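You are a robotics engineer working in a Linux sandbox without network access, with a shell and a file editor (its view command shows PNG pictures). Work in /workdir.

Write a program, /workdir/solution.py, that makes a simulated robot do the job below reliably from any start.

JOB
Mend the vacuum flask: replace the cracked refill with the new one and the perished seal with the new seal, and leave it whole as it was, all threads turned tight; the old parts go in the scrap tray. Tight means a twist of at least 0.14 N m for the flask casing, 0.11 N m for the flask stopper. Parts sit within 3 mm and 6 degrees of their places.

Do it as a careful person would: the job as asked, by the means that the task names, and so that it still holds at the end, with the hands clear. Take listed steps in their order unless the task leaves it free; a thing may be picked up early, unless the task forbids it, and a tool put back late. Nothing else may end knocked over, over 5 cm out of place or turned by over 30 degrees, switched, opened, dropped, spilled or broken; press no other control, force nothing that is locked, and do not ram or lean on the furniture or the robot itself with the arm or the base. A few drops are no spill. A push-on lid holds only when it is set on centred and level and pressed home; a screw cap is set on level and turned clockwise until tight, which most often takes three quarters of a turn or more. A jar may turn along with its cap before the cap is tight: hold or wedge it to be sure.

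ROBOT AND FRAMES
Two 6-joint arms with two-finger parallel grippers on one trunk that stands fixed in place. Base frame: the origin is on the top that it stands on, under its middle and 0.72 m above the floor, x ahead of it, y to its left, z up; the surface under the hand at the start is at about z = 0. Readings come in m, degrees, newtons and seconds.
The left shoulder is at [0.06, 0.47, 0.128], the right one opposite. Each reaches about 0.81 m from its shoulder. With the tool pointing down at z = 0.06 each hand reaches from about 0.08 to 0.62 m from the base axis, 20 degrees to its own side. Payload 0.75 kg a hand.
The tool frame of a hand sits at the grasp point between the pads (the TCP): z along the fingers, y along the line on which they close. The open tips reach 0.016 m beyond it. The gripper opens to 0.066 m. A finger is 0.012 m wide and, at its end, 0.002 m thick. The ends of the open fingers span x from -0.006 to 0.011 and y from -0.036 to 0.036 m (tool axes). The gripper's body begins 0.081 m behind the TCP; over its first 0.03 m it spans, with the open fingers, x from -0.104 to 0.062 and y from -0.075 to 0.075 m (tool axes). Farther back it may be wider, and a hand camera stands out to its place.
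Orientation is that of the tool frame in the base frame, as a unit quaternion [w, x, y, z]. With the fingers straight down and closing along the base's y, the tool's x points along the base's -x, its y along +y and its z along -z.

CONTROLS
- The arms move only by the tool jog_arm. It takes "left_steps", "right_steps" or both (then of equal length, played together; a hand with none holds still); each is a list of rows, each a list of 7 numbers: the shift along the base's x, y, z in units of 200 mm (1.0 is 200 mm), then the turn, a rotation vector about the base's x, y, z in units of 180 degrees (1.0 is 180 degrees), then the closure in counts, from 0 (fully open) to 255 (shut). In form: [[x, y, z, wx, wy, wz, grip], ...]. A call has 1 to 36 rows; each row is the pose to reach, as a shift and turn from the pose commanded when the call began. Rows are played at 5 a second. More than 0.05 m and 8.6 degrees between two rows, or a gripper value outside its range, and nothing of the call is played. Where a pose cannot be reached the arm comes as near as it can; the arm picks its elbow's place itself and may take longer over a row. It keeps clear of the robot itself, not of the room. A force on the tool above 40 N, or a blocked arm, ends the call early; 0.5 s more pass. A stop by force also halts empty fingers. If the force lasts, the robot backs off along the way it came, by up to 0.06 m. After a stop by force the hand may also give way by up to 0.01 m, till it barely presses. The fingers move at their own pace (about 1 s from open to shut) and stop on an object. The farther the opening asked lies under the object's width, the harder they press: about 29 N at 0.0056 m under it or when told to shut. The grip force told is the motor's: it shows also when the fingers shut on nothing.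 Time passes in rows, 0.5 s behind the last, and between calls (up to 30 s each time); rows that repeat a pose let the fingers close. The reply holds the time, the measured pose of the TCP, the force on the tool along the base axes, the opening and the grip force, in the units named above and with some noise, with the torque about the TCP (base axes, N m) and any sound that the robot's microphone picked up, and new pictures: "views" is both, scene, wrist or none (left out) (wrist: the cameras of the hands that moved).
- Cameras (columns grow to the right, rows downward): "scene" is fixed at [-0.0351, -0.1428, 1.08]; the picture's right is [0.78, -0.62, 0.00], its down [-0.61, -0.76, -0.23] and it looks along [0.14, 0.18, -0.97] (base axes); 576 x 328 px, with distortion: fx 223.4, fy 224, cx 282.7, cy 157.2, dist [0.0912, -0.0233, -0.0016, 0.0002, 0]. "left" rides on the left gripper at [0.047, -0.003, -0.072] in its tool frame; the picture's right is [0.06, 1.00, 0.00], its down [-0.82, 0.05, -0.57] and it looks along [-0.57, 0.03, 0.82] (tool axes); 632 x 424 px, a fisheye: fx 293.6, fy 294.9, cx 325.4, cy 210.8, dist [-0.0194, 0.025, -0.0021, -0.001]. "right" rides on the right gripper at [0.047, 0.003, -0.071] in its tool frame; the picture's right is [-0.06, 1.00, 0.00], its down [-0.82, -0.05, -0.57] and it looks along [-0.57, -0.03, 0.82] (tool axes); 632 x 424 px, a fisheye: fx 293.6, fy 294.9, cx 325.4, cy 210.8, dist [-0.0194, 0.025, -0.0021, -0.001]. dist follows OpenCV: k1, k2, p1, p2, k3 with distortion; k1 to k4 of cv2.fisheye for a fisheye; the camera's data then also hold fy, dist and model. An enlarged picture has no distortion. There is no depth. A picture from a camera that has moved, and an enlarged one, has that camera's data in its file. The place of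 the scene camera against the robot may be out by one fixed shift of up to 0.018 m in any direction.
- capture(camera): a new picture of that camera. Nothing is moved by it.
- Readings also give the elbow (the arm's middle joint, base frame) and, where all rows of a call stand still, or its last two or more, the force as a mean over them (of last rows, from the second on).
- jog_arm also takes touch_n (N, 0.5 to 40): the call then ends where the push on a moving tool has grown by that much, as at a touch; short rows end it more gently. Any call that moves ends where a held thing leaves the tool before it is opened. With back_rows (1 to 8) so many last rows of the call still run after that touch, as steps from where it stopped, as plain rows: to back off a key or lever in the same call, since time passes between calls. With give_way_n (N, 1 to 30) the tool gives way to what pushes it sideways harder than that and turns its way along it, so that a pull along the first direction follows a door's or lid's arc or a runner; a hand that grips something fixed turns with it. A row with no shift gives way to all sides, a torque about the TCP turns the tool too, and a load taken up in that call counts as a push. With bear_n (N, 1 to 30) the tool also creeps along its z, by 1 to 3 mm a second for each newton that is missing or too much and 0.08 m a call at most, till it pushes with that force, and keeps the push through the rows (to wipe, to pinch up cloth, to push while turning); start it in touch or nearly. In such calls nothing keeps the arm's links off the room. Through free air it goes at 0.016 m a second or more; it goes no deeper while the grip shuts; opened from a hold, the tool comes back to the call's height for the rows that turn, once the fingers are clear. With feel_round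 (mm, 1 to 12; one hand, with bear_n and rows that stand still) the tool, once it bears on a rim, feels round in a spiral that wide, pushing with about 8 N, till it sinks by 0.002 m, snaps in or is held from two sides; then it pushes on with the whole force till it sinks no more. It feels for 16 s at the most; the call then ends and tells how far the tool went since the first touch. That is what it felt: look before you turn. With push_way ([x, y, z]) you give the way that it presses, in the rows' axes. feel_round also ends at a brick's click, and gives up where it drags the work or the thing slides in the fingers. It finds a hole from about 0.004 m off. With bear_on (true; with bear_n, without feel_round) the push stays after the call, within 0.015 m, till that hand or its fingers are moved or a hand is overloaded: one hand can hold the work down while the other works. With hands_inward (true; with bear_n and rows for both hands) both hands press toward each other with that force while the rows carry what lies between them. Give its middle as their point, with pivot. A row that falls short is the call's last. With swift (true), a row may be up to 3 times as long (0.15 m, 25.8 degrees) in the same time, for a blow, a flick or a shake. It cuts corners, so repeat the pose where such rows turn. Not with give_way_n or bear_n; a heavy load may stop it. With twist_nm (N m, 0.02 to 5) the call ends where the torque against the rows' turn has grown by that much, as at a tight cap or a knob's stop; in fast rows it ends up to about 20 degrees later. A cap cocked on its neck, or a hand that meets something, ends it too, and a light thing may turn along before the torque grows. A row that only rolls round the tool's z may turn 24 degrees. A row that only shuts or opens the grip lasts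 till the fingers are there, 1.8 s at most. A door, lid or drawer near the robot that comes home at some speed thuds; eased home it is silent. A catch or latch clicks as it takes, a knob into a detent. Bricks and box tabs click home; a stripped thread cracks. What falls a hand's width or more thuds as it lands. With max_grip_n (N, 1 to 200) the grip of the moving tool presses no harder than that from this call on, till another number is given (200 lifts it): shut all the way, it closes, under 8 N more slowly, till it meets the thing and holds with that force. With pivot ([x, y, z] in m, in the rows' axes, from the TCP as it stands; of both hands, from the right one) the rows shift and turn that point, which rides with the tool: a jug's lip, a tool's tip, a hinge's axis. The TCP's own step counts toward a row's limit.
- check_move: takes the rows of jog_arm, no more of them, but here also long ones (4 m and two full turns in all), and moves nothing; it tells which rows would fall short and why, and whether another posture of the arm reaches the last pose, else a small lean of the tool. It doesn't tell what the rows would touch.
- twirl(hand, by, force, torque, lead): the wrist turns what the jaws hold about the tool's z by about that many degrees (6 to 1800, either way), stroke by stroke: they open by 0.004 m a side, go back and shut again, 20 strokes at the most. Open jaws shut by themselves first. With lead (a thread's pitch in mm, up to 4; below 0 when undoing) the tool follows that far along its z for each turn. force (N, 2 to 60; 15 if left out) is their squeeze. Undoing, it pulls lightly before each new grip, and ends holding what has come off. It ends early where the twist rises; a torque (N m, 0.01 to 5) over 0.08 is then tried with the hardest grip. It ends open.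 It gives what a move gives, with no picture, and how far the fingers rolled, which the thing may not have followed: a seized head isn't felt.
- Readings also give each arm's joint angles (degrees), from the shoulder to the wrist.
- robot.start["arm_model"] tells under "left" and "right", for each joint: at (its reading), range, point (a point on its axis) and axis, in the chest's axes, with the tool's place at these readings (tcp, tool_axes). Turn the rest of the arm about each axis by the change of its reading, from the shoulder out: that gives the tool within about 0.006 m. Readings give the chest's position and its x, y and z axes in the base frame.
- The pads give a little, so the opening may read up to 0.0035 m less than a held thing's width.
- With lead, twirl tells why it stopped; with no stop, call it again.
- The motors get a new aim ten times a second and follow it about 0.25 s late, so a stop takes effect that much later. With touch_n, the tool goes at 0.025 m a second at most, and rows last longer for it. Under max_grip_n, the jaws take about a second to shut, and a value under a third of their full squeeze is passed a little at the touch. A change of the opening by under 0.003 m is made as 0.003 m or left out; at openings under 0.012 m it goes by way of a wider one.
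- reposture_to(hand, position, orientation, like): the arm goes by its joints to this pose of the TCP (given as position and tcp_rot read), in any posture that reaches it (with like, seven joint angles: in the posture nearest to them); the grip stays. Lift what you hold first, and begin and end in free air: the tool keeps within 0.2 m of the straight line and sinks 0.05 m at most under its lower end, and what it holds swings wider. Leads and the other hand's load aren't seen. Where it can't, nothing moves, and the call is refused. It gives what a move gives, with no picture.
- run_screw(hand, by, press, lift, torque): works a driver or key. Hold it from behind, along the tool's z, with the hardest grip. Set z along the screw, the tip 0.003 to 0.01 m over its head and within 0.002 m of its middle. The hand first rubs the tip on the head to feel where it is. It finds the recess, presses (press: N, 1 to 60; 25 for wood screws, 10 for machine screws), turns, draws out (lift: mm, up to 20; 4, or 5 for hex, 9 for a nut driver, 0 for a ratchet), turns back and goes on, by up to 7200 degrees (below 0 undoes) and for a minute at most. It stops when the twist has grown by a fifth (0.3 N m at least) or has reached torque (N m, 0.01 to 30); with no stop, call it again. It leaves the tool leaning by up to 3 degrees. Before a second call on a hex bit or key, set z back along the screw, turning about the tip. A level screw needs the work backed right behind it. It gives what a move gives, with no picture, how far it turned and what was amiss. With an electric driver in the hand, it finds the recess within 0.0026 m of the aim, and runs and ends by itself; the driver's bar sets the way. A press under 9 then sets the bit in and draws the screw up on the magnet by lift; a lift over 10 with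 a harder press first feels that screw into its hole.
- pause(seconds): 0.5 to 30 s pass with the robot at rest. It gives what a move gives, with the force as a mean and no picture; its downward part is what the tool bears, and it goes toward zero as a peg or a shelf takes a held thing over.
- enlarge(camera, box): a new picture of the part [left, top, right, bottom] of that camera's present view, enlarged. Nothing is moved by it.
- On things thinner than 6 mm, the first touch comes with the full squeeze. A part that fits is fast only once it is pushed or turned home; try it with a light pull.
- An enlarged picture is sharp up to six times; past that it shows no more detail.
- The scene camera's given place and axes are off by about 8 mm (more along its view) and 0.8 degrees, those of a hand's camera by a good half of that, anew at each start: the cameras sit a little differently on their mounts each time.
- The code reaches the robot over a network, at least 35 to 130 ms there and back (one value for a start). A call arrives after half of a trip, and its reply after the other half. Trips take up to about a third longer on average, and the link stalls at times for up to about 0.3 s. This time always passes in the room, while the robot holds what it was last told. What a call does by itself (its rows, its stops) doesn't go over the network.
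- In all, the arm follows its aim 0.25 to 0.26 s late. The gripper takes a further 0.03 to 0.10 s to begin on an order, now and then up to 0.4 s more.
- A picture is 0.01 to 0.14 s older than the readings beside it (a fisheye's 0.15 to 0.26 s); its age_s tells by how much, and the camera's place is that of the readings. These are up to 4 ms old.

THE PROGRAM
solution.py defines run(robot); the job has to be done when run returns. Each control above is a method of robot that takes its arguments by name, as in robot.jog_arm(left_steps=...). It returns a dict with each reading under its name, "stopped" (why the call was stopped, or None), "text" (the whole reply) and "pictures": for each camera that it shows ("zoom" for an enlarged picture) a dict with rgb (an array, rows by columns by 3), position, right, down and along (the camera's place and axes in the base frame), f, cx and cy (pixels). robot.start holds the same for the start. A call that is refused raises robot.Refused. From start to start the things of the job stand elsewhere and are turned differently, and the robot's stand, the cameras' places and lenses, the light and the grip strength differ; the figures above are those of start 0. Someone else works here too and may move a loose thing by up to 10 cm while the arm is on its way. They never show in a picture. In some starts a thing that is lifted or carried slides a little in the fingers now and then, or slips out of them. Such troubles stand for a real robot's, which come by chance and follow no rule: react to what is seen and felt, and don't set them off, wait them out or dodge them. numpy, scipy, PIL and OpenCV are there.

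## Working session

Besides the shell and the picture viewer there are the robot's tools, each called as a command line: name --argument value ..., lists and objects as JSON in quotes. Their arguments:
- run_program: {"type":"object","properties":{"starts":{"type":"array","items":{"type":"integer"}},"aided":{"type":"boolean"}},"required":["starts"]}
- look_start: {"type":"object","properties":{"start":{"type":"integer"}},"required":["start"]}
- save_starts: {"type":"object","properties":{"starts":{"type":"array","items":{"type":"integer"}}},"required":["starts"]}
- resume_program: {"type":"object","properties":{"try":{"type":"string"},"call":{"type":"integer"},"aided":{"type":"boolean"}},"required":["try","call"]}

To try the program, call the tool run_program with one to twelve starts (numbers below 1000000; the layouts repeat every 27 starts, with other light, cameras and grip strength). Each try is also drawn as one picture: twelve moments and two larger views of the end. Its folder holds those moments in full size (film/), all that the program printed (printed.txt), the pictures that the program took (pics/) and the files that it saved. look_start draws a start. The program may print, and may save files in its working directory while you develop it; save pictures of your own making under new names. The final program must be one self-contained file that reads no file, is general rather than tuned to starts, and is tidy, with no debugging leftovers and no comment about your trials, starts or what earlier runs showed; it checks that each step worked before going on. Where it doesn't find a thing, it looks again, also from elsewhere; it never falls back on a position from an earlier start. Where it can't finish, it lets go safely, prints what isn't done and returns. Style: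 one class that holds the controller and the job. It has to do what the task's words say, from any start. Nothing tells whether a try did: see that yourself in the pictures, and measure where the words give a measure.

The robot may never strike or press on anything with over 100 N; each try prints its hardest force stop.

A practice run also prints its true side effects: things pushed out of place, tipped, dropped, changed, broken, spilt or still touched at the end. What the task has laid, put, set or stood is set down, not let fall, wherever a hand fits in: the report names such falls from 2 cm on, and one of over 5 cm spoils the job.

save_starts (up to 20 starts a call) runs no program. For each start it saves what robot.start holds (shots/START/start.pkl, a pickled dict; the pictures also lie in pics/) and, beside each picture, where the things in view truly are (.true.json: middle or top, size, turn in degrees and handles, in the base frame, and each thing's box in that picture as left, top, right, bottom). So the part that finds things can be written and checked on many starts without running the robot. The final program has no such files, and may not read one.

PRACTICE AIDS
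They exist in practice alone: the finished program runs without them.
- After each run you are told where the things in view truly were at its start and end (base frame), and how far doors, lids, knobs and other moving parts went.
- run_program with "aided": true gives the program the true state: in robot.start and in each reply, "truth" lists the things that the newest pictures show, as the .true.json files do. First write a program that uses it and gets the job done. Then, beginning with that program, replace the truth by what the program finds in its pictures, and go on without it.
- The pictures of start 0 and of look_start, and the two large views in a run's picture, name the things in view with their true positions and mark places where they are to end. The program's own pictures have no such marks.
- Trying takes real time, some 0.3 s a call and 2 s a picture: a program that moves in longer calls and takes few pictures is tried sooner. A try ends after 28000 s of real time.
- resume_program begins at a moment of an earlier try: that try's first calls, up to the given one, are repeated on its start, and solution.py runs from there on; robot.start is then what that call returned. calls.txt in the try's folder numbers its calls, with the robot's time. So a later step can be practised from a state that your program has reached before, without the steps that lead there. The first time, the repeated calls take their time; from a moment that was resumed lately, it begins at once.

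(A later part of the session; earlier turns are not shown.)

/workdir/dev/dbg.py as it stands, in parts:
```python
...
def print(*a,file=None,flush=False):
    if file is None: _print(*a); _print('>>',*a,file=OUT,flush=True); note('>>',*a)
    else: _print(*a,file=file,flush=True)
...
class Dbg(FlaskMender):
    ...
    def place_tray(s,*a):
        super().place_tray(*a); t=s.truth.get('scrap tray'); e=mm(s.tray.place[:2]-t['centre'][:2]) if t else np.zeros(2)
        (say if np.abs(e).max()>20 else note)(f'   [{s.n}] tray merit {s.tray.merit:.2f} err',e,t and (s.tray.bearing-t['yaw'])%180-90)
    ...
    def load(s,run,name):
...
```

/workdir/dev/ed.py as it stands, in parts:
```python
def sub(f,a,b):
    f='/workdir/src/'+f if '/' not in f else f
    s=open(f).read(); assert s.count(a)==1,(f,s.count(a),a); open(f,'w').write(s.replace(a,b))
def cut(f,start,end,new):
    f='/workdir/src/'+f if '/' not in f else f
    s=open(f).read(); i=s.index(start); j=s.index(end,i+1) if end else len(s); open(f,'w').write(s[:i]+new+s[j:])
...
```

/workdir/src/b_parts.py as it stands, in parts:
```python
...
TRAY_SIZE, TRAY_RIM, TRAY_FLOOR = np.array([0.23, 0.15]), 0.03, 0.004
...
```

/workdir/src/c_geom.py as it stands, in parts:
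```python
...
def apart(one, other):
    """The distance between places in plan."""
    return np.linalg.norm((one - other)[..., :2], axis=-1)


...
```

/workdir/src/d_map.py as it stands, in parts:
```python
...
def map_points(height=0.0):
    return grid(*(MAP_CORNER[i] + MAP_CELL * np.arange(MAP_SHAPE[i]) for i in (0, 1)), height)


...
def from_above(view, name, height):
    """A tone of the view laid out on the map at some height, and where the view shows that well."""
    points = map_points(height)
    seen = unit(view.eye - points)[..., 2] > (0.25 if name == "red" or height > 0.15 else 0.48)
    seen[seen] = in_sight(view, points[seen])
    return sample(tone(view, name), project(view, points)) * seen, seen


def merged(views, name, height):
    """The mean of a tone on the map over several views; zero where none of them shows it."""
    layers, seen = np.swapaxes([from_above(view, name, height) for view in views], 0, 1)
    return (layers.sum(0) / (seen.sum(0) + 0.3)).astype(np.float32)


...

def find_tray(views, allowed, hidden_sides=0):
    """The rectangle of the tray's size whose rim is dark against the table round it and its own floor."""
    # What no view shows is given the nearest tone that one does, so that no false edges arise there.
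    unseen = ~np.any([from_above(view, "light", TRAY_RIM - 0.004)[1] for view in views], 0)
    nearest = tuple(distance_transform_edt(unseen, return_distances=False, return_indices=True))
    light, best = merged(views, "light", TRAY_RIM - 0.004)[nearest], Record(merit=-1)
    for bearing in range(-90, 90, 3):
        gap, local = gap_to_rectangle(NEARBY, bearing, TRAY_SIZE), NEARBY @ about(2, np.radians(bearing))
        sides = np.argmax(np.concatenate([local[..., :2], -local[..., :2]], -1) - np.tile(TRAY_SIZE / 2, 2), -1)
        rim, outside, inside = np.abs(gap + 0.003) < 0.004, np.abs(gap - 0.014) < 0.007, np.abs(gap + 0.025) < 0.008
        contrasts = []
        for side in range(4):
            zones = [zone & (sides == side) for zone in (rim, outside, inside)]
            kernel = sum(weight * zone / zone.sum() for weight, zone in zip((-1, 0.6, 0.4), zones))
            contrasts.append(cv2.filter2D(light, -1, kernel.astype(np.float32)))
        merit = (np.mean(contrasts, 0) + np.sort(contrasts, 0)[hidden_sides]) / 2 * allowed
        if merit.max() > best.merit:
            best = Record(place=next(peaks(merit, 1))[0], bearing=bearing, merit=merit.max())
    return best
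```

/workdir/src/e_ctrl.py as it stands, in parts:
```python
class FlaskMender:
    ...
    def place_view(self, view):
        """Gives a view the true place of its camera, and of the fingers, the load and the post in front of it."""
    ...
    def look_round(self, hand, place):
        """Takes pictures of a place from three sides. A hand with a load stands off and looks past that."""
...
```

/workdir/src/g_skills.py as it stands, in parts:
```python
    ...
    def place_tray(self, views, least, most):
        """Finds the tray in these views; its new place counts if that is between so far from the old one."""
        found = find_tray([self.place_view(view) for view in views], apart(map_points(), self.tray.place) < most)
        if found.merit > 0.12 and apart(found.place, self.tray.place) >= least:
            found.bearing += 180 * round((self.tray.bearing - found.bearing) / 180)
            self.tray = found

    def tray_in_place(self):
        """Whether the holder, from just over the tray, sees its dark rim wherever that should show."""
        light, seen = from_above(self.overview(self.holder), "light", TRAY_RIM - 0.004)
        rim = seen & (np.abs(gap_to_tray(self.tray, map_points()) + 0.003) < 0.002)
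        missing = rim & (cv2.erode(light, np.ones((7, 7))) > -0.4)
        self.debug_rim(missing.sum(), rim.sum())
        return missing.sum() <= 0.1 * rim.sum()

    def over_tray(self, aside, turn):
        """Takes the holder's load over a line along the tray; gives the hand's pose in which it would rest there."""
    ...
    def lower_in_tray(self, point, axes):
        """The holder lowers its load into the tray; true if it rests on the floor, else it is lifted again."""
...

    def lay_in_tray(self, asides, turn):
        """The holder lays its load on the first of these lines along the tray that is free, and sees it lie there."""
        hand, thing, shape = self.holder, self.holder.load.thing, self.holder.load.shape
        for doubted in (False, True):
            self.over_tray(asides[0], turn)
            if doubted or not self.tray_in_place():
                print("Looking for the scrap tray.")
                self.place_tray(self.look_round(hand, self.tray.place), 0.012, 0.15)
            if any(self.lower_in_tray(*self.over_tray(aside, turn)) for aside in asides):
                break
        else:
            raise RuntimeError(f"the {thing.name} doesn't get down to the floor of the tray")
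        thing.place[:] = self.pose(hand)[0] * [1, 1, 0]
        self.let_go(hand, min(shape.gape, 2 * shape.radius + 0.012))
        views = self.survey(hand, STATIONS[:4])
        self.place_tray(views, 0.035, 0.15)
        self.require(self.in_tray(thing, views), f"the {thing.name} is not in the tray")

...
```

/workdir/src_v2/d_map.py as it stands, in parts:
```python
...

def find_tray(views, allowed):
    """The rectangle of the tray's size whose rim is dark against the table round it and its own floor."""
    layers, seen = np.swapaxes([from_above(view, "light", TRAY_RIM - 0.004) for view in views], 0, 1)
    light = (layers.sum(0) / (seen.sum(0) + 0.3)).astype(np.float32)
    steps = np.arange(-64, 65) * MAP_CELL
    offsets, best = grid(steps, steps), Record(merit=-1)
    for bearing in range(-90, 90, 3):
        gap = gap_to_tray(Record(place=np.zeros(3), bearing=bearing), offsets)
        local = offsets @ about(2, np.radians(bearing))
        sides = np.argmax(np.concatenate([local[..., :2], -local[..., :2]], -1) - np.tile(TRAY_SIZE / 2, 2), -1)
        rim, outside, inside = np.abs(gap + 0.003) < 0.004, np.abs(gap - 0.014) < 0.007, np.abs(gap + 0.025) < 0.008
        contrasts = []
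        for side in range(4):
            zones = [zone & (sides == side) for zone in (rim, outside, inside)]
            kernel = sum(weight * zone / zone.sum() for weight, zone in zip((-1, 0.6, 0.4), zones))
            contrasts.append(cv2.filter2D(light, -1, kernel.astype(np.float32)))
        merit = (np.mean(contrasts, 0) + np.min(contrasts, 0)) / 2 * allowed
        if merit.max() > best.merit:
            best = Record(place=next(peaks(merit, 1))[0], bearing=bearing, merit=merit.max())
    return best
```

```bash
cd /workdir; sed -n 330,644p src/e_ctrl.py; cat dev/t_tray.py; cat dev/x44.py
```

```text
        postures = [posture for posture in postures[:-1] if abs(posture[4]) > STRAIGHT_WRIST] + postures[-1:]
        while postures:
            bend = self.joints(hand)[4]
            done = list(takewhile(lambda posture: posture[4] * bend > 0.02, postures))
            if done:
                self.play(hand, [forward(hand.side, posture)[:2] for posture in done])
            del postures[:len(done)]
            if postures:
                # Rows let the forearm's roll stray, so a second try begins from the last posture as it was planned.
                count = self.go_by_joints(hand, postures[:6]) or (
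                    self.go_by_joints(hand, done[:-4:-1]) and self.go_by_joints(hand, postures[:6]))
                if not count:
                    return
                del postures[:count]

    def go_by_joints(self, hand, postures):
        """Goes to the first of these postures that the arm finds a way to; tells which that was, counting from 1."""
        for count, posture in enumerate(postures, 1):
            tcp, axes = forward(hand.side, posture)[:2]
            x, y, z, w = Rotation.from_matrix(axes).as_quat()
            try:
                reply = self.call("reposture_to", hand=hand.side, position=tcp.tolist(), orientation=[w, x, y, z],
                                  like=np.insert(np.degrees(posture), 2, 0).tolist())
            except self.robot.Refused:
                continue
            self.require(not reply["stopped"], reply["stopped"])
            return count
        return 0

    # ---- Looking ----

    def close_up(self, hand, points, margin=0.012):
        """An enlarged picture round these points."""
        self.call("pause", seconds=0.5)
        lens = self.fresh_view(hand, hand.lens)
        pixels = project(lens, (points[:, None] + margin * np.vstack([np.eye(3), -np.eye(3)])).reshape(-1, 3))
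        size = np.array(lens.rgb.shape[1::-1])
        box = np.r_[np.clip(pixels.min(0), 0, size - 40), np.clip(pixels.max(0), 40, size)]
        picture = self.call("enlarge", camera=hand.side, box=[int(edge) for edge in box])["pictures"]["zoom"]
        return self.fresh_view(hand, picture)

    def find_own_fingers(self, hand):
        """Learns how the camera sits on the hand."""
        view = make_view(self.call("enlarge", camera=hand.side, box=[130, 60, 520, 320])["pictures"]["zoom"])
        view.eye, view.axes = CAMERA_AT[hand.side], CAMERA_AXES[hand.side]
        tips, share = find_fingertips(view, self.opening(hand))
        if share > 0.5:
            hand.tips_seen = (tips - view.eye) @ view.axes
        return share > 0.5

    def put(self, thing, place, spread=0.005):
        """Notes that a thing now stands at about this place."""
        thing.place[:], thing.standing = place, True
        self.doubt[thing.slots] = self.doubt[:, thing.slots] = 0
        self.doubt[thing.slots, thing.slots] = np.array([spread, spread, 0.0003]) ** 2

    def inspect(self, view, thing):
        """Fits an upright thing to a view; if it is there, its place and the arm's errors are corrected by that."""
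        hand, top = view.hand, thing.place + UP * thing.shape.height
        self.place_view(view)
        moved, hand.last_look = np.abs(view.joints - hand.last_look).max(), view.joints
        self.doubt[hand.slots, hand.slots] += ERROR_DRIFT ** 2 * min(1.0, 0.05 + moved)
        effect = np.zeros((6, len(self.belief)))
        effect[:3, thing.slots] = np.eye(3)
        for slot, change in zip(hand.slots, 1e-4 * np.eye(12)):
            eye, axes = self.camera(hand, view.joints, hand.errors + change)
            turn = turn_between(view.axes, axes)
            effect[:, slot] = -1e4 * np.r_[eye - view.eye + np.cross(turn, top - view.eye), turn]
        expected = effect @ self.doubt @ effect.T
        found = match(view, thing.shape, thing.place, UP, expected + loosely(0.001, 0.3))
        self.debug_fit(view, thing, found)
        if found.share < 0.6:
            return False
        miss = np.r_[found.top - top, np.cross(UP, found.axis)[:2]]
        weight = np.linalg.inv((expected + found.doubt * (1 + (4 * (1 - found.share)) ** 4))[:5, :5])
        surprise = miss @ weight @ miss
        self.debug_surprise(surprise)
        if surprise > 25:
            return False
        gain = self.doubt @ effect[:5].T @ weight
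        self.belief += gain @ miss
        self.doubt -= gain @ effect[:5] @ self.doubt
        self.doubt = (self.doubt + self.doubt.T) / 2
        return True

    def shows(self, view, thing):
        """How much of a thing's outline lies free in a view."""
        points = outline(Record(**{**vars(view), "screens": []}), thing.shape, thing.place, UP)[0]
        ends = thing.place + np.outer([0, thing.shape.height], UP)
        if len(points) < 20 or not in_sight(Record(**{**vars(view), "screens": []}), ends).all():
            return 0.0
        rays = points[:, None] + (view.eye - points)[:, None] * np.linspace(0.02, 0.9, 30)[:, None]
        return float((in_sight(view, points) & (self.room_at(rays, [thing], False).min(1) > 0)).mean())

    def study(self, thing, views):
        """Inspects a thing in those views that show it well; tells in how many it was found."""
        good = [view for view in views if self.shows(view, thing) > 0.7]
        good.sort(key=lambda view: unit(view.eye - thing.place)[2])
        count = sum(self.inspect(view, thing) for view in good)
        for view in views:
            self.place_view(view)
        return count

    def possible_places(self, thing, within):
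        """The cells of the map where a thing may have got to, within so far of its last place."""
        points = map_points(0.01)
        reach = np.min([apart(points, shoulder) for shoulder in SHOULDER.values()], 0)
        allowed = (self.room_at(points) > 0.5 * thing.shape.radius) & (ring_mean(self.bare, 0.035, 0.06) > 0.4)
        return allowed & (reach > 0.11) & (reach < 0.6) & (apart(points, thing.place) < within)

    def in_tray(self, thing, views):
        """Whether the views show an old part lying in the tray; that is then noted as its place."""
        inside = gap_to_tray(self.tray, map_points()) < -0.01
        if thing is self.old_refill:
            warm = merged(views, "warm", REFILL.radius)
            warm = np.maximum(warm - np.median(warm[inside]), 0)
            merits = rectangles(warm, (REFILL.height, 2 * REFILL.radius), range(0, 180, 10)).max(0)
        else:
            merits = likeness(views, thing.shape) * (thing is self.old_seal)
        place, merit = next(peaks(merits * inside, 1))
        self.debug_peak(thing, place, merit)
        if merit > 0.09:
            thing.place[:] = place
        return merit > 0.09

    def locate(self, thing, views, within=np.inf):
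        """Searches the views for a standing thing: of the likeliest places it takes the one that most views confirm."""
        thing.standing = False
        before, best = (self.belief.copy(), self.doubt.copy()), (0, None, None)
        for place, merit in peaks(likeness(views, thing.shape) * self.possible_places(thing, within), 3):
            self.debug_peak(thing, place, merit)
            if merit > 0.09:
                self.put(thing, place, 0.004 if self.flask.standing else 0.02)
                tried = merit * self.study(thing, views), self.belief.copy(), self.doubt.copy()
                best = tried if tried[0] > best[0] else best
                self.belief[:], self.doubt[:] = before
        thing.standing = best[0] > 0
        if thing.standing:
            self.belief[:], self.doubt[:] = best[1:]
        for view in views:
            self.place_view(view)
        return thing.standing

    def locate_fallen(self, thing, views, within):
        """Searches the views for a long part that lies on its side."""
        shape, bearings, fits = thing.shape, np.arange(0, 180, 6), []
        if shape.height < 2 * shape.radius:
            return False
        tones = sum(merged(views, name, shape.radius) for name in ("warm", "not table")) / 2
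        merits = rectangles(tones, (shape.height, 2 * shape.radius), bearings)
        for place, merit in peaks(merits.max(0) * self.possible_places(thing, within), 4):
            middle, along = place + shape.radius * UP, toward(on_map(bearings[merits.argmax(0)], place))
            self.debug_peak(thing, place, merit)
            for view in sorted(views, key=lambda view: np.linalg.norm(view.eye - middle))[:4 if merit > 0.2 else 0]:
                if in_sight(view, middle + np.outer([-0.5, 0, 0.5], along * shape.height)).all():
                    fits += [match_fallen(view, shape, middle, axis) for axis in (along, -along)]
        fits = [fit for fit in fits if fit.share > 0.55]
        self.debug_fallen(thing, fits)
        if fits:
            thing.lying = max(fits, key=lambda fit: fit.share)
            thing.place[:] = thing.lying.middle * [1, 1, 0]
        return bool(fits)

    def map_bare_table(self):
        bare = sum(from_above(view, "table", 0.0)[0] > 0.5 for view in self.overviews) > 0
        patches = cv2.connectedComponents((ring_mean(bare, 0, 0.012) > 0.9).astype(np.uint8))[1]
        self.bare = ring_mean(patches == 1 + np.bincount(patches.ravel(), minlength=2)[1:].argmax(), 0, 0.012) > 0.02

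    def behind_flask(self):
        """The cells of the map that the overviews would show, were the flask not in the way."""
        hidden, shown = np.zeros((2,) + MAP_SHAPE, bool)
        points = map_points()
        for view in self.overviews if self.flask.standing else ():
            rays = points + (view.eye - points) * np.linspace(0, FLASK.height / view.eye[2], 8)[:, None, None, None]
            seen = from_above(view, "table", 0.0)[1]
            blocked = apart(rays, self.flask.place).min(0) < FLASK.radius + 0.015
            hidden, shown = hidden | seen & blocked, shown | seen & ~blocked
        return hidden & ~shown

    def map_table(self):
        """Maps where the table has been seen bare; whatever else stands on it is kept clear of."""
        self.map_bare_table()
        bare = self.bare
        table = np.zeros(MAP_SHAPE, np.uint8)
        cv2.fillConvexPoly(table, cv2.convexHull(cv2.findNonZero(bare.astype(np.uint8))), 1)
        self.off_table = MAP_CELL * cv2.distanceTransform(table, cv2.DIST_L2, 5)
        self.tray = self.clutter = None
        self.tray = find_tray(self.overviews, self.off_table > 0.05)
        points = map_points()
        known = (self.room_at(points) < 0.02) | self.behind_flask()
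        for shoulder in SHOULDER.values():
            known |= (np.abs(points - shoulder + [0.04, 0, 0])[..., :2] < [0.16, 0.125]).all(-1)
        unknown = (self.off_table > 0) & ~bare & ~known
        unknown = ring_mean(ring_mean(unknown, 0, 0.032) > 0.97, 0, 0.045) * unknown > 0.01
        self.clutter = MAP_CELL * cv2.distanceTransform((~unknown).astype(np.uint8), cv2.DIST_L2, 5)

    def take_stock(self):
        """Finds everything in the overviews taken so far."""
        middle = grid(np.arange(0, 0.25, 0.01), np.arange(-0.35, 0.35, 0.01)).reshape(-1, 3)
        for hand in self.hands:
            views = [view for view in self.overviews if view.hand is hand]
            for view in views:
                view.table_colour = usual_colour(views, middle)
        self.map_bare_table()
        self.locate(self.flask, self.overviews)
        self.map_table()
        self.locate(self.seal, self.overviews)
        self.locate(self.refill, self.overviews)

    def measure(self, hand, thing):
        """Looks closely at a standing thing; true if it is where it is expected, and its place is then exact."""
        ends = thing.place + np.outer([0, thing.shape.height], UP)
        view = self.close_up(hand, ends, thing.shape.radius + 0.01)
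        if self.inspect(view, thing):
            return True
        before = self.belief.copy(), self.doubt.copy()
        self.put(thing, thing.place, 0.008)
        self.doubt[hand.slots, hand.slots] += (0.4 * ERROR_SIZE) ** 2
        if self.inspect(view, thing):
            return True
        self.belief[:], self.doubt[:] = before
        return False

    def sight_load(self, viewer, carrier, length):
        """Looks at the lower end of a held part to learn how it sits; true if that is about as expected."""
        load, (base, axis), own = carrier.load, self.load_pose(carrier), viewer is carrier
        view = self.close_up(viewer, base + np.outer([-0.008, length], axis), load.shape.radius + 0.008)
        if own:
            view.screens.pop()
        for spread in [0.002] if own else [0.002, 0.006]:
            found = match(view, load.shape, *self.load_pose(carrier), loosely(spread, 700 * spread))
            self.debug_load(view, carrier, found)
            if found.share > 0.65 and found.rim_share > 0.62 * own:
                self.hold(carrier, load.thing, found.base, found.axis, square=own)
                return True
        return False

    def sight_slid_load(self, hand):
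        """Looks for a part that may have slid or swung in the fingers."""
        view, load = self.overview(hand), hand.load
        view.screens.pop()
        found = match_held(view, load.shape, *self.pose(hand), load.base, load.axis)
        self.debug_slid(view, hand, found)
        if found.merit > 1.15:
            self.hold(hand, load.thing, found.base, found.axis, square=True)

    def casing_height(self, at_most=0.05):
        """How high over the base of the held foot the holder's camera shows the red of the casing to begin."""
        view = self.close_up(self.holder, self.held_foot() + np.outer([0.01, at_most], UP), 0.035)
        base, heights = self.held_foot(), np.arange(0.012, at_most, 0.0001)
        spokes = toward(bearing_of(view.eye - base) + np.arange(-30, 31, 3))
        wall = base + CASING.radius * spokes[:, None] + np.outer(heights, UP)
        red, green, _ = np.moveaxis(sample(view.rgb.astype(np.float32), project(view, wall)), -1, 0)
        redness = np.median(red - green, 0)
        return heights[np.cumsum(max(0.4 * redness.max(), 8) - redness).argmax()]

    def casing_middle(self):
        """Where the worker, with its fingers round the casing on the foot, sees its axis at the height of the grip."""
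        base = self.flask.place + 0.027 * UP
        view = self.close_up(self.worker, base + np.outer([0, CASING.grip], UP), CASING.radius + 0.008)
        found = match(view, CASING, base, UP, loosely(0.003, 1.5))
        self.debug_middle(view, found)
        base, axis = (found.base, found.axis) if found.share > 0.6 else (base, UP)
        return base + axis * (FLASK.grip - base[2])

    def overview(self, hand):
        """A whole picture, with the colour that the table has in it once that has been mapped."""
        self.call("pause", seconds=0.5)
        view = self.fresh_view(hand, self.call("capture", camera=hand.side)["pictures"][hand.side])
        if self.bare is not None:
            points = map_points()[self.bare][::7]
            points = points[in_sight(view, points)]
            nearest = points[np.argsort(apart(points, view.eye))[:1500]]
            view.table_colour = usual_colour([view], nearest) if len(nearest) else self.overviews[0].table_colour
        return view

    def survey(self, hand, stations):
        """Takes a picture from each station that the hand is free to go to."""
        views = []
        for x, y, bearing, dip in stations:
            pose = np.array([x, y * hand.mirror, SAFE_HEIGHT]), attitude(bearing * hand.mirror, dip)
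            if self.clearance(hand, self.solve(hand, *pose), load=hand.load) > 0.01:
                self.travel(hand, *pose)
                views.append(self.overview(hand))
        return views

    def look_round(self, hand, place):
        """Takes pictures of a place from three sides. A hand with a load stands off and looks past that."""
        distance, turn, widest = (0.2, -85 * hand.mirror, 165) if hand.load else (0.1, 0, 120)
        offsets, views = np.arange(-widest, widest + 1, 15), []
        bearings = bearing_of(place - SHOULDER[hand.side]) + offsets
        points, axes = place * [1, 1, 0] + SAFE_HEIGHT * UP - distance * toward(bearings), attitude(bearings + turn)
        risks = self.risk(hand, points, axes, load=hand.load) + 0.001 * np.abs(offsets) + 0.7 * (points[:, 0] < -0.06)
        while len(views) < 3 and risks.min() < 1:
            best = risks.argmin()
            self.travel(hand, points[best], axes[best])
            views.append(self.overview(hand))
            risks[np.abs(offsets - offsets[best]) < 50] = np.inf
        return views

    def search(self, hand, thing):
        """Looks for a thing that is not where it was: from round its last place, then from farther off."""
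        print(f"Looking for the {thing.name}.")
        self.rise(hand, thing.shape.height + 0.04)
        self.make_way_for(hand)
        thing.standing, thing.lying = False, None
        views = self.look_round(hand, thing.place)
        for stations, within in (([], 0.16), (STATIONS, 0.25), (MORE_STATIONS, np.inf)):
            if stations and hand is self.worker:
                self.send_holder_off()
            views += self.survey(hand, stations)
            if views and (self.in_tray(thing, views) or self.locate(thing, views, within)
                          or self.locate_fallen(thing, views, within)):
                return
        raise RuntimeError(f"the {thing.name} can't be found")
UNTIL='scrap_old_seal'
MAXTROUBLE=2
RUN,N='079_start463',321
class Dbg2(Dbg):
    def lay_in_tray(s,asides,turn):
        if not hasattr(s,'done%d'%turn):
            setattr(s,'done%d'%turn,1); s.tray=Record(place=s.tray.place+toward(s.tray.bearing+200+turn)*0.09*(-1 if turn else 1)*s.tray_side,bearing=s.tray.bearing+20,merit=0.3); say('tray belief shifted')
        return super().lay_in_tray(asides,turn)
Dbg=Dbg2
def main(s):
    s.load(RUN,'pull_old_seal'); s.n=N
    s.mend()
from ws import *
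import os
for p in sorted(glob.glob('/workdir/runs/*/round[0-9]*.pkl')):
    F=pickle.load(open(p,'rb')); vs=[Record(**f['view']) for f in F]; t=F[-1]['truth']['scrap tray']; out=[]
    for mode in (0,1):
        f=find_tray(vs,apart(map_points(),np.array(t['centre']))<0.2,mode); out.append(f"merit {f.merit:.2f} err {mm(f.place[:2]-t['centre'][:2])} {(f.bearing-t['yaw'])%180-90}")
    print(p[14:],out)
for r in sorted(glob.glob('/workdir/runs/07[69]_start*')):
    s=state(os.path.basename(r)); f=find_tray(s.overviews,s.off_table>0.05); vs=[v for v in s.overviews if v.hand.side==s.holder.side][:4]; g=find_tray(vs,apart(map_points(),s.tray.place)<0.15,1)
    print(r[-3:],'%.2f %.2f %.2f'%(s.tray.merit,f.merit,g.merit),mm(f.place-s.tray.place)[:2],f.bearing-s.tray.bearing,mm(g.place-s.tray.place)[:2],g.bearing-s.tray.bearing)
```

```bash
cd /workdir; cat dev/ed.py; cat > /tmp/e.py <<'EOF'
from ed import *
cut(D,'def find_tray(views, allowed, hidden_sides=0):','    for bearing in range(-90, 90, 3):','''def find_tray(views, allowed):
    """The rectangle of the tray's size whose rim is dark against the table round it and its own floor."""
    light, best = merged(views, "light", TRAY_RIM - 0.004), Record(merit=-1)
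    hidden_sides = int(any(view.load for view in views))
    if hidden_sides:
        # What a load hides is given the nearest tone that a view shows, so that no false edges arise there.
        unseen = ~np.any([from_above(view, "light", TRAY_RIM - 0.004)[1] for view in views], 0)
        light = light[tuple(distance_transform_edt(unseen, return_distances=False, return_indices=True))]
''')
cut(G,'    def lay_in_tray(self, asides, turn):','            if any(self.lower_in_tray(','''    def make_sure_of_tray(self, aside, turn, doubted):
        """Takes the holder's load over the tray, and looks round for that if it is not seen there or is in doubt."""
        for doubted in (doubted, False):
            self.over_tray(aside, turn)
            if not doubted and self.tray_in_place():
                return
            print("Looking for the scrap tray.")
            self.place_tray(self.look_round(self.holder, self.tray.place), 0.012, 0.15)

    def lay_in_tray(self, asides, turn):
        """The holder lays its load on the first of these lines along the tray that is free, and sees it lie there."""
        hand, thing, shape = self.holder, self.holder.load.thing, self.holder.load.shape
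        for doubted in (False, True):
            self.make_sure_of_tray(asides[0], turn, doubted)
''')
sub(G,'''        found = find_tray([self.place_view(view) for view in views], apart(map_points(), self.tray.place) < most)
''','''        if not views:
            return
        found = find_tray([self.place_view(view) for view in views], apart(map_points(), self.tray.place) < most)
''')
EOF
cd dev; python3 -c "exec(open('/tmp/e.py').read())"; cd ..; sed -n 106,130p src/d_map.py; grep -n "def make_sure_of_tray" -A 26 src/g_skills.py; cat dev/m.sh; cat dev/dbg.py
```

```text
def sub(f,a,b):
    f='/workdir/src/'+f if '/' not in f else f
    s=open(f).read(); assert s.count(a)==1,(f,s.count(a),a); open(f,'w').write(s.replace(a,b))
def cut(f,start,end,new):
    f='/workdir/src/'+f if '/' not in f else f
    s=open(f).read(); i=s.index(start); j=s.index(end,i+1) if end else len(s); open(f,'w').write(s[:i]+new+s[j:])
A,B,C,D,E,F,G='a_head.py b_parts.py c_geom.py d_map.py e_ctrl.py f_plan.py g_skills.py'.split()
    return np.array(merits)


def find_tray(views, allowed):
    """The rectangle of the tray's size whose rim is dark against the table round it and its own floor."""
    light, best = merged(views, "light", TRAY_RIM - 0.004), Record(merit=-1)
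    hidden_sides = int(any(view.load for view in views))
    if hidden_sides:
        # What a load hides is given the nearest tone that a view shows, so that no false edges arise there.
        unseen = ~np.any([from_above(view, "light", TRAY_RIM - 0.004)[1] for view in views], 0)
        light = light[tuple(distance_transform_edt(unseen, return_distances=False, return_indices=True))]
    for bearing in range(-90, 90, 3):
        gap, local = gap_to_rectangle(NEARBY, bearing, TRAY_SIZE), NEARBY @ about(2, np.radians(bearing))
        sides = np.argmax(np.concatenate([local[..., :2], -local[..., :2]], -1) - np.tile(TRAY_SIZE / 2, 2), -1)
        rim, outside, inside = np.abs(gap + 0.003) < 0.004, np.abs(gap - 0.014) < 0.007, np.abs(gap + 0.025) < 0.008
        contrasts = []
        for side in range(4):
            zones = [zone & (sides == side) for zone in (rim, outside, inside)]
            kernel = sum(weight * zone / zone.sum() for weight, zone in zip((-1, 0.6, 0.4), zones))
            contrasts.append(cv2.filter2D(light, -1, kernel.astype(np.float32)))
        merit = (np.mean(contrasts, 0) + np.sort(contrasts, 0)[hidden_sides]) / 2 * allowed
        if merit.max() > best.merit:
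            best = Record(place=next(peaks(merit, 1))[0], bearing=bearing, merit=merit.max())
    return best
377:    def make_sure_of_tray(self, aside, turn, doubted):
378-        """Takes the holder's load over the tray, and looks round for that if it is not seen there or is in doubt."""
379-        for doubted in (doubted, False):
380-            self.over_tray(aside, turn)
381-            if not doubted and self.tray_in_place():
382-                return
383-            print("Looking for the scrap tray.")
384-            self.place_tray(self.look_round(self.holder, self.tray.place), 0.012, 0.15)
385-
386-    def lay_in_tray(self, asides, turn):
387-        """The holder lays its load on the first of these lines along the tray that is free, and sees it lie there."""
388-        hand, thing, shape = self.holder, self.holder.load.thing, self.holder.load.shape
389-        for doubted in (False, True):
390-            self.make_sure_of_tray(asides[0], turn, doubted)
391-            if any(self.lower_in_tray(*self.over_tray(aside, turn)) for aside in asides):
392-                break
393-        else:
394-            raise RuntimeError(f"the {thing.name} doesn't get down to the floor of the tray")
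395-        thing.place[:] = self.pose(hand)[0] * [1, 1, 0]
396-        self.let_go(hand, min(shape.gape, 2 * shape.radius + 0.012))
397-        views = self.survey(hand, STATIONS[:4])
398-        self.place_tray(views, 0.035, 0.15)
399-        self.require(self.in_tray(thing, views), f"the {thing.name} is not in the tray")
400-
401-    # ---- The job ----
402-
403-    def look_around(self):
#!/bin/bash
cd /workdir; cat src/*.py dev/dbg.py "$@" > solution.py; python3 -m pyflakes solution.py 2>/dev/null; python3 -c "import ast;ast.parse(open('/workdir/solution.py').read())"

import pickle, os, time, traceback
np.set_printoptions(precision=4, suppress=True, linewidth=200)
OUT=open('out.txt','w'); LOG=open('more.txt','w')
def say(*a): print(*a,file=OUT,flush=True); note(*a)
_print=print
def note(*a): _print(*a,file=LOG,flush=True)
def print(*a,file=None,flush=False):
    if file is None: _print(*a); _print('>>',*a,file=OUT,flush=True); note('>>',*a)
    else: _print(*a,file=file,flush=True)
def mm(v): return (np.asarray(v)*1000).round(1)
SHAPES=dict(FLASK=FLASK,CASING=CASING,REFILL=REFILL,NEW_SEAL=NEW_SEAL,OLD_SEAL=OLD_SEAL,SEALED=SEALED,UNSEALED=UNSEALED,FOOT=FOOT)
for _k,_v in SHAPES.items(): _v.key=_k
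class Dbg(FlaskMender):
    skip=()
    def __init__(s,robot):
        s.n=0; s.k=0; s.truth={}; s.log=[]; s.fits=[]; s.quiet=False; s.was={}
        if 'left' not in (robot.start.get('pictures') or {}) or 'right' not in robot.start['pictures']: robot.start['pictures']=pickle.load(open('/workdir/shots/0/start.pkl','rb'))['pictures']
        super().__init__(robot); s.note(robot.start)
    def note(s,r):
        for t in r.get('truth') or []:
            if 'centre' in t:
                n=t['name']; old=s.truth.get(n); s.truth[n]=t
                if old and np.linalg.norm(np.subtract(old['centre'],t['centre']))>0.012 and not any(h.load and apart(s.pose(h)[0],np.array(t['centre']))<0.05 for h in s.hands): (say if n in('flask foot','scrap tray') or old['foot_top_z'][0]<0.003 else note)(f'   ~~ [{s.n}] {n} moved',old['centre'],t['centre'],'tilt',t['tilt'])
    def call(s,control,**kw):
        s.n+=1
        try: r=super().call(control,**kw)
        except s.robot.Refused as e: say(f'   !! [{s.n}] REFUSED',control,str(e)[:300]); raise
        s.note(r); s.log.append((s.n,control,kw,{k:v for k,v in r.items() if k not in('pictures','text')}))
        odd=[x[:110] for x in r['text'].split('\n') if not x.startswith(('left_','right_','chest','time_s','left joints','right joints','truth','stops so far')) and 'times; it has' not in x and x.strip() and x!='taken']
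        if odd: (note if 'torque grew' in odd[0] and len(odd)==1 else say)(f'   !! [{s.n}]',control,odd)
        return r
    def show(s,h,tag='',out=say):
        L=s.reading; p,R=s.pose(h); n=h.side
        out(f"[{s.n}] {tag} {n[0]} p={mm(p)} z={np.degrees(R[:2,2]).round(1)} F={L[n+'_ft_force']} T={L[n+'_wrist_torque']} o={L[n+'_opening']} gf={L[n+'_grip_force']}")
    def tr(s,*names,out=say):
        for n,t in s.truth.items():
            if any(a in n for a in names) and 'carton' not in n: out('   T',n,t['centre'],'yaw',t['yaw'],'tilt',t['tilt'],t['foot_top_z'])
    def snap(s,h,tag=None):
        s.call('pause',seconds=0.5); r=s.call('capture',camera=h if isinstance(h,str) else h.side); rgb=list(r['pictures'].values())[0]['rgb']
        cv2.imwrite(f'snap{s.n:03d}{tag or ""}.jpg',cv2.cvtColor(rgb,cv2.COLOR_RGB2BGR))
    def keep(s,h,points,margin,tag):
        v=s.close_up(h,np.array(points),margin); cv2.imwrite(f'snap{s.n:03d}{tag}.jpg',cv2.cvtColor(v.rgb,cv2.COLOR_RGB2BGR)); s.fits.append(dict(name=tag,n=s.n,view=plain(v),truth=dict(s.truth))); return v
    def plan_route(s,hand,goal):
        c,g=super().plan_route(hand,goal)
        if g<0.012: (say if g<0.004 else note)(f'   [{s.n}] route {hand.side} gap {g*1000:.0f} to',mm(s.pose(hand,goal)[0]))
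        return c,g
    def travel(s,hand,point,axes,*a,**k):
        if np.isnan(s.solve(hand,point,axes)).any(): say(f'   [{s.n}] first branch out',mm(point),np.degrees(inverse(hand.side,point-axes@PINCH-hand.errors[6:9],axes)-hand.errors[:6]).round())
        r=super().travel(hand,point,axes,*a,**k); d=np.degrees(s.joints(hand)-s.solve(hand,point,axes))
        if np.abs(d).max()>6: say(f'   [{s.n}] travel ended off',d.round(0),'at',np.degrees(s.joints(hand)).round(0))
        return r
    def casing_height(s,*a):
        h=super().casing_height(*a); note(f'   [{s.n}] casing edge {h*1000:.1f}'); return h
    def grip(s,h,width,force=200):
        super().grip(h,width,force)
        if not width: s.show(h,'grip',note)
    def push_down(s,h,point,*a,**k):
        r=super().push_down(h,point,*a,**k); s.show(h,f'pushed {r} off {mm(s.pose(h)[0]-point)}',note); return r
    def press_top(s,*a):
        r=super().press_top(*a); note(f'   [{s.n}] proud',mm(r)); return r
    def overview(s,h):
        v=super().overview(h); s.lastview=v
        if s.worker: s.fits.append(dict(name='over',n=s.n,view=plain(v),truth=dict(s.truth))); cv2.imwrite(f'snap{s.n:03d}.jpg',cv2.cvtColor(v.rgb,cv2.COLOR_RGB2BGR))
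        return v
    def place_tray(s,*a):
        super().place_tray(*a); t=s.truth.get('scrap tray'); e=mm(s.tray.place[:2]-t['centre'][:2]) if t else np.zeros(2)
        (say if np.abs(e).max()>20 else note)(f'   [{s.n}] tray merit {s.tray.merit:.2f} err',e,t and (s.tray.bearing-t['yaw'])%180-90)
    def debug_slid(s,view,hand,found):
        b,a=s.load_pose(hand); (say if np.linalg.norm(found.base-b)>0.005 or found.merit<1.2 else note)(f'   [{s.n}] slid? {hand.load.shape.key} best {found.share:.2f} {found.rim_share:.2f} {found.merit:.2f} off',mm(found.base-b),'swing %.0f'%np.degrees(np.arccos(min(1,a@found.axis))))
        s.fits.append(dict(name='slid'+hand.load.shape.key,n=s.n,view=plain(view),base=found.base,axis=found.axis,place=b,truth=dict(s.truth),pose=s.pose(hand),load=(hand.load.base,hand.load.axis)))
    def debug_middle(s,view,found):
        m=found.base+found.axis*(FLASK.grip-found.base[2]); (say if found.share<0.65 else note)(f'   [{s.n}] middle {found.share:.2f} off',mm(m-s.flask.place)[:2],'base z',mm(found.base[2]),'tilt',np.degrees(found.axis[:2]).round(1),'hand',mm(s.pose(s.worker)[0]-m))
    def debug_neck(s,base,axis): note(f'   [{s.n}] on neck',mm(base-s.flask.place-SEAL_SEAT*UP),np.degrees(axis[:2]).round(1)); s.tr('new seal','new refill',out=note)
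    def debug_stage(s,view,thing,shares):
        (note if shares[0]>shares[1]+0.15 and thing is s.seal else say)(f'   [{s.n}] stage {thing.name}',np.round(shares,2)); cv2.imwrite(f'snap{s.n:03d}.jpg',cv2.cvtColor(view.rgb,cv2.COLOR_RGB2BGR))
    def debug_fallen(s,thing,fits): say(f'   [{s.n}] fallen',[(round(f.share,2),mm(f.middle).round().tolist(),round(bearing_of(f.axis))) for f in fits])
    def debug_rim(s,a,b): (say if a>0.04*b else note)(f'   [{s.n}] rim missing {a} of {b}')
    def debug_clings(s,h): s.show(h,'CLINGS')
    def debug_twists(s,t): note('   twists',t)
    def debug_trouble(s):
        note(traceback.format_exc()); say(f'   [{s.n}] at',' < '.join(f.name for f in traceback.extract_tb(__import__('sys').exc_info()[2])[:0:-1] if f.name!='require'))
        for h in s.hands: s.show(h,out=note)
        s.tr('flask','refill','seal',out=note); s.troubles=getattr(s,'troubles',0)+1
        if s.troubles>MAXTROUBLE: raise KeyboardInterrupt
    def debug_peak(s,thing,place,merit): (say if 0.05<merit<0.14 and thing.name[:2] in ('pe','cr') else note)(f'   peak {thing.name}',mm(place),round(merit,2))
    def debug_surprise(s,x):
        if x>12 and not s.quiet: (say if x>25 else note)(f'      [{s.n}] surprise {x:.0f}')
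    def debug_fit(s,view,thing,found,shape=None):
        s.quiet=view.fisheye is not None
        if s.quiet: return
        s.k+=1; im=cv2.cvtColor(view.rgb,cv2.COLOR_RGB2BGR).copy(); shape=shape or thing.shape
        for p in project(view,outline(view,shape,found.base,found.axis)[0]): cv2.circle(im,(int(p[0]*8),int(p[1]*8)),9,(0,255,0),-1,cv2.LINE_AA,3)
        cv2.imwrite(f'fit{s.n:03d}.jpg',im); h=shape.height
        (say if found.share<0.66 else note)(f'   [{s.n}] fit {view.hand.side[0]} {shape.key} {found.share:.2f} off',mm(found.base+found.axis*h-thing.place-UP*h),'tilt',np.degrees(found.axis[:2]).round(1))
        s.fits.append(dict(name=shape.key,n=s.n,view=plain(view),base=found.base,axis=found.axis,place=thing.place.copy(),truth=dict(s.truth)))
    def debug_load(s,view,carrier,found):
        b,a=s.load_pose(carrier); shape=carrier.load.shape; im=cv2.cvtColor(view.rgb,cv2.COLOR_RGB2BGR).copy()
        for p in project(view,outline(view,shape,found.base,found.axis)[0]): cv2.circle(im,(int(p[0]*8),int(p[1]*8)),9,(0,255,0),-1,cv2.LINE_AA,3)
        cv2.imwrite(f'fit{s.n:03d}.jpg',im)
        (say if view.hand is not carrier and (found.share<0.7 or np.linalg.norm(found.base-b)>0.005) else note)(f'   [{s.n}] load {view.hand.side[0]} sees {shape.key} {found.share:.2f} {found.rim_share:.2f} off',mm(found.base-b),'tilt',np.degrees(found.axis[:2]).round(1),'was',np.degrees(a[:2]).round(1))
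        s.fits.append(dict(name='load'+shape.key,n=s.n,view=plain(view),base=found.base,axis=found.axis,place=b,truth=dict(s.truth)))
    def save(s,name):
        d={k:v for k,v in vars(s).items() if k not in('robot','log','fits','reading','skip','lastview','troubles','play')}
        pickle.dump(d,open(f'state_{name}.pkl','wb')); note(f'== saved {name} at call {s.n} t={s.reading["time_s"]}'); s.marks=getattr(s,'marks',[])+[f'{name[:14]} {s.n}']
    def load(s,run,name):
        import glob
        vars(s).update(pickle.load(open(glob.glob(f'/workdir/runs/{run}/state_{name}.pkl')[0],'rb'))); s.marks=[]; s.in_trouble=False; s.refitting=name in('fit_new_refill','fit_new_seal','put_casing_on','tighten_casing')
        for h in s.hands:
            h.errors=s.belief[h.slots[0]:h.slots[-1]+1]; h.mirror=1 if h.side=='left' else -1
            if h.load: h.load.shape=SHAPES[h.load.shape.key]
        for t in s.things: t.place=s.belief[t.slots[0]:t.slots[-1]+1]; t.shape=SHAPES[t.shape.key]; t.stage=dict((a,c) for a,b,c in THINGS)[t.name]; t.lying=getattr(t,'lying',None)
        for a,b in (('side','tray_side'),('closed','closed_height'),('rest','holder_rest')):
            if s.work and hasattr(s.work,a): setattr(s,b,getattr(s.work,a))
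        for v in s.overviews:
            if not hasattr(v,'table_colour'): v.table_colour=v.hand.table_colour
        s.skip=name
    def attempt(s,step,*a):
        if s.skip:
            if step.__name__==s.skip: s.skip=()
            return True
        r=super().attempt(step,*a)
        if r: s.save(step.__name__); s.tr('flask','refill','seal',out=note)
        if step.__name__==UNTIL: raise KeyboardInterrupt
        return r
    def dump(s): pickle.dump(dict(log=s.log,fits=s.fits),open('log.pkl','wb')); say('| '+', '.join(getattr(s,'marks',[])),'| calls',s.n,'t',s.reading['time_s'])
def plain(v): return {k:(x.side if k=='hand' else None if k=='load' else x) for k,x in vars(v).items()}
MAXTROUBLE=4; UNTIL=None
def run(robot):
    s=Dbg(robot)
    try: main(s)
    except KeyboardInterrupt: pass
    except Exception: say(traceback.format_exc()[-900:])
    s.dump()
FAULTS=[]
def with_faults(s):
    """FAULTS: list of dict(name, when(s,hand,base), mode)"""
    orig=s.play
    def play(hand,poses,closure=None,**o):
        f=next((f for f in FAULTS if hand.load and hand.load.thing.name==f['name']),None)
        if f and closure is None and len(poses):
            q=s.joints(hand)
            for k,(p,a) in enumerate(poses):
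                j=inverse(hand.side,p,a,q[3]); pt,ax=s.pose(hand,j); base=pt+ax@hand.load.base
                if f['when'](s,hand,base):
                    FAULTS.remove(f); tcp,axes=s.read_pose(hand); part=[x for pair in zip([(tcp,axes),*poses[:k+3]],poses[:k+3]) for x in poses_between(*pair,0.048,0.145)][-36:]
                    w=closure_for(min(WIDEST,s.opening(hand)+0.012))
                    rows=[[*((p-tcp)/0.2).tolist(),*(turn_between(axes,a)/np.pi).tolist(),SHUT if i<len(part)-3 else w] for i,(p,a) in enumerate(part)]
                    s.call('jog_arm',**{hand.side+'_steps':rows},views='none'); s.call('pause',seconds=1.0); orig(hand,[s.read_pose(hand)],SHUT)
                    say(f'   [{s.n}] FAULT dropped {f["name"]} at',mm(base)); s.call('capture',camera='scene'); s.tr(f['name'].split()[-1],'cup')
                    raise RuntimeError('the held thing left the tool')
        return orig(hand,poses,closure,**o)
    s.play=play

def knock(s,h,t,bearing,far=0.075):
    ax=attitude(bearing_of(t.place-SHOULDER[h.side])); p=t.place+UP*(t.shape.height-0.025)-toward(bearing)*(t.shape.radius+0.03)
    s.grip(h,0); s.travel(h,p+0.07*UP,ax); s.glide(h,p,ax); s.nudge(h,toward(bearing)*(0.03+far),step=0.01); s.nudge(h,0.08*UP); s.grip(h,WIDEST); s.call('capture',camera='scene'); say(f'[{s.n}] knocked'); s.tr(t.name.split()[-1],'cup')
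```

```bash
cd /workdir; dev/m.sh dev/t_tray.py; tail -5 solution.py
```

```text
        return super().lay_in_tray(asides,turn)
Dbg=Dbg2
def main(s):
    s.load(RUN,'pull_old_seal'); s.n=N
    s.mend()
```

resume_program --try "079_start463" --call 321 --aided true

```text
start 463: the program ran to its end; ended at 683 s after 162 calls; force stops 0; side effects: none; picture: runs/090_start463/film.png
truly, at the start (base frame, m): flask foot middle [0.182, -0.051, 0.018], turned -148.0 degrees; new refill middle [0.051, -0.205, 0.073], turned 9.0 degrees; new seal middle [0.023, -0.279, 0.006], turned -79.0 degrees; flask casing middle [0.182, -0.051, 0.103], turned -148.0 degrees; flask cup middle [0.182, -0.051, 0.179], turned -148.0 degrees; scrap tray top [0.089, 0.186, 0.004], turned -82.0 degrees; leaflet middle [0.339, 0.221, 0.133], turned -92.0 degrees; mug middle [0.55, -0.27, 0.048], turned 110.0 degrees
truly, at the end (base frame, m): flask foot middle [0.226, -0.176, 0.018], turned 176.0 degrees; new refill middle [0.051, -0.205, 0.073], turned 9.0 degrees; new seal middle [0.023, -0.279, 0.006], turned -79.0 degrees; flask casing middle [0.271, -0.278, 0.079], turned 101.0 degrees; flask cup middle [0.271, -0.278, 0.155], turned 101.0 degrees; cracked refill middle [0.083, 0.173, 0.028], turned -84.0 degrees; perished seal middle [0.089, 0.225, 0.01], turned 26.0 degrees; scrap tray top [0.09, 0.185, 0.004], turned -82.0 degrees; leaflet middle [0.339, 0.221, 0.133], turned -92.0 degrees; scrap tray middle [0.09, 0.185, 0.015], turned -82.0 degrees; carton of flask cups middle [0.54, -0.5, 0.045], turned -85.0 degrees
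Looking for the scrap tray.
Looking for the scrap tray.
```

```bash
cd /workdir; cat runs/090_start463/out.txt | cut -c1-200; sed -i "s/RUN,N='079_start463',321/RUN,N='079_start456',324/" dev/t_tray.py; dev/m.sh dev/t_tray.py
```

```text
tray belief shifted
   [327] route left gap -0 to [182.  220.6  77.2]
   [333] rim missing 92 of 158
>> Looking for the scrap tray.
   [333] route left gap 2 to [  5. 351. 320.]
tray belief shifted
   [438] rim missing 46 of 218
>> Looking for the scrap tray.
| scrap_old_refi 377, scrap_old_seal 483 | calls 483 t 683.0
```

resume_program --try "079_start456" --call 324 --aided true

```text
start 456: the program ran to its end; ended at 611 s after 120 calls; force stops 0; side effects: none; picture: runs/091_start456/film.png
truly, at the start (base frame, m): flask foot middle [0.119, 0.019, 0.018], turned 73.0 degrees; new refill middle [0.2, 0.045, 0.073], turned 100.0 degrees; new seal middle [0.039, 0.2, 0.006], turned 68.0 degrees; flask casing middle [0.119, 0.019, 0.103], turned 73.0 degrees; flask cup middle [0.119, 0.019, 0.179], turned 73.0 degrees; scrap tray top [0.139, -0.221, 0.004], turned 127.0 degrees; scrap tray middle [0.139, -0.221, 0.015], turned 127.0 degrees
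truly, at the end (base frame, m): flask foot middle [0.262, 0.157, 0.018], turned 133.0 degrees; new refill middle [0.2, 0.045, 0.073], turned 100.0 degrees; new seal middle [0.039, 0.2, 0.006], turned 68.0 degrees; flask casing middle [0.189, 0.252, 0.079], turned 134.0 degrees; flask cup middle [0.189, 0.252, 0.155], turned 134.0 degrees; cracked refill middle [0.136, -0.199, 0.027], turned -60.0 degrees; perished seal middle [0.153, -0.253, 0.01], turned 142.0 degrees; scrap tray top [0.139, -0.221, 0.004], turned 127.0 degrees; scrap tray middle [0.139, -0.221, 0.015], turned 127.0 degrees; leaflet middle [-0.182, -0.144, 0.133], turned 94.0 degrees
Looking for the scrap tray.
Looking for the scrap tray.
```

```bash
cd /workdir; cat runs/091_start456/out.txt | cut -c1-200; cp -r src src_v12; dev/m.sh dev/full.py; cat dev/full.py; df -h /workdir | tail -1
```

```text
tray belief shifted
   [332] travel ended off [ 1. -3. -4. -1.  7. -1.] at [ 82. -22. 134.   1.  79.  24.]
   [335] rim missing 55 of 145
>> Looking for the scrap tray.
tray belief shifted
   [399] rim missing 55 of 204
>> Looking for the scrap tray.
| scrap_old_refi 377, scrap_old_seal 444 | calls 444 t 610.6
def main(s):
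    s.mend()
/dev/vda        252G   17G   65G  21% /
```

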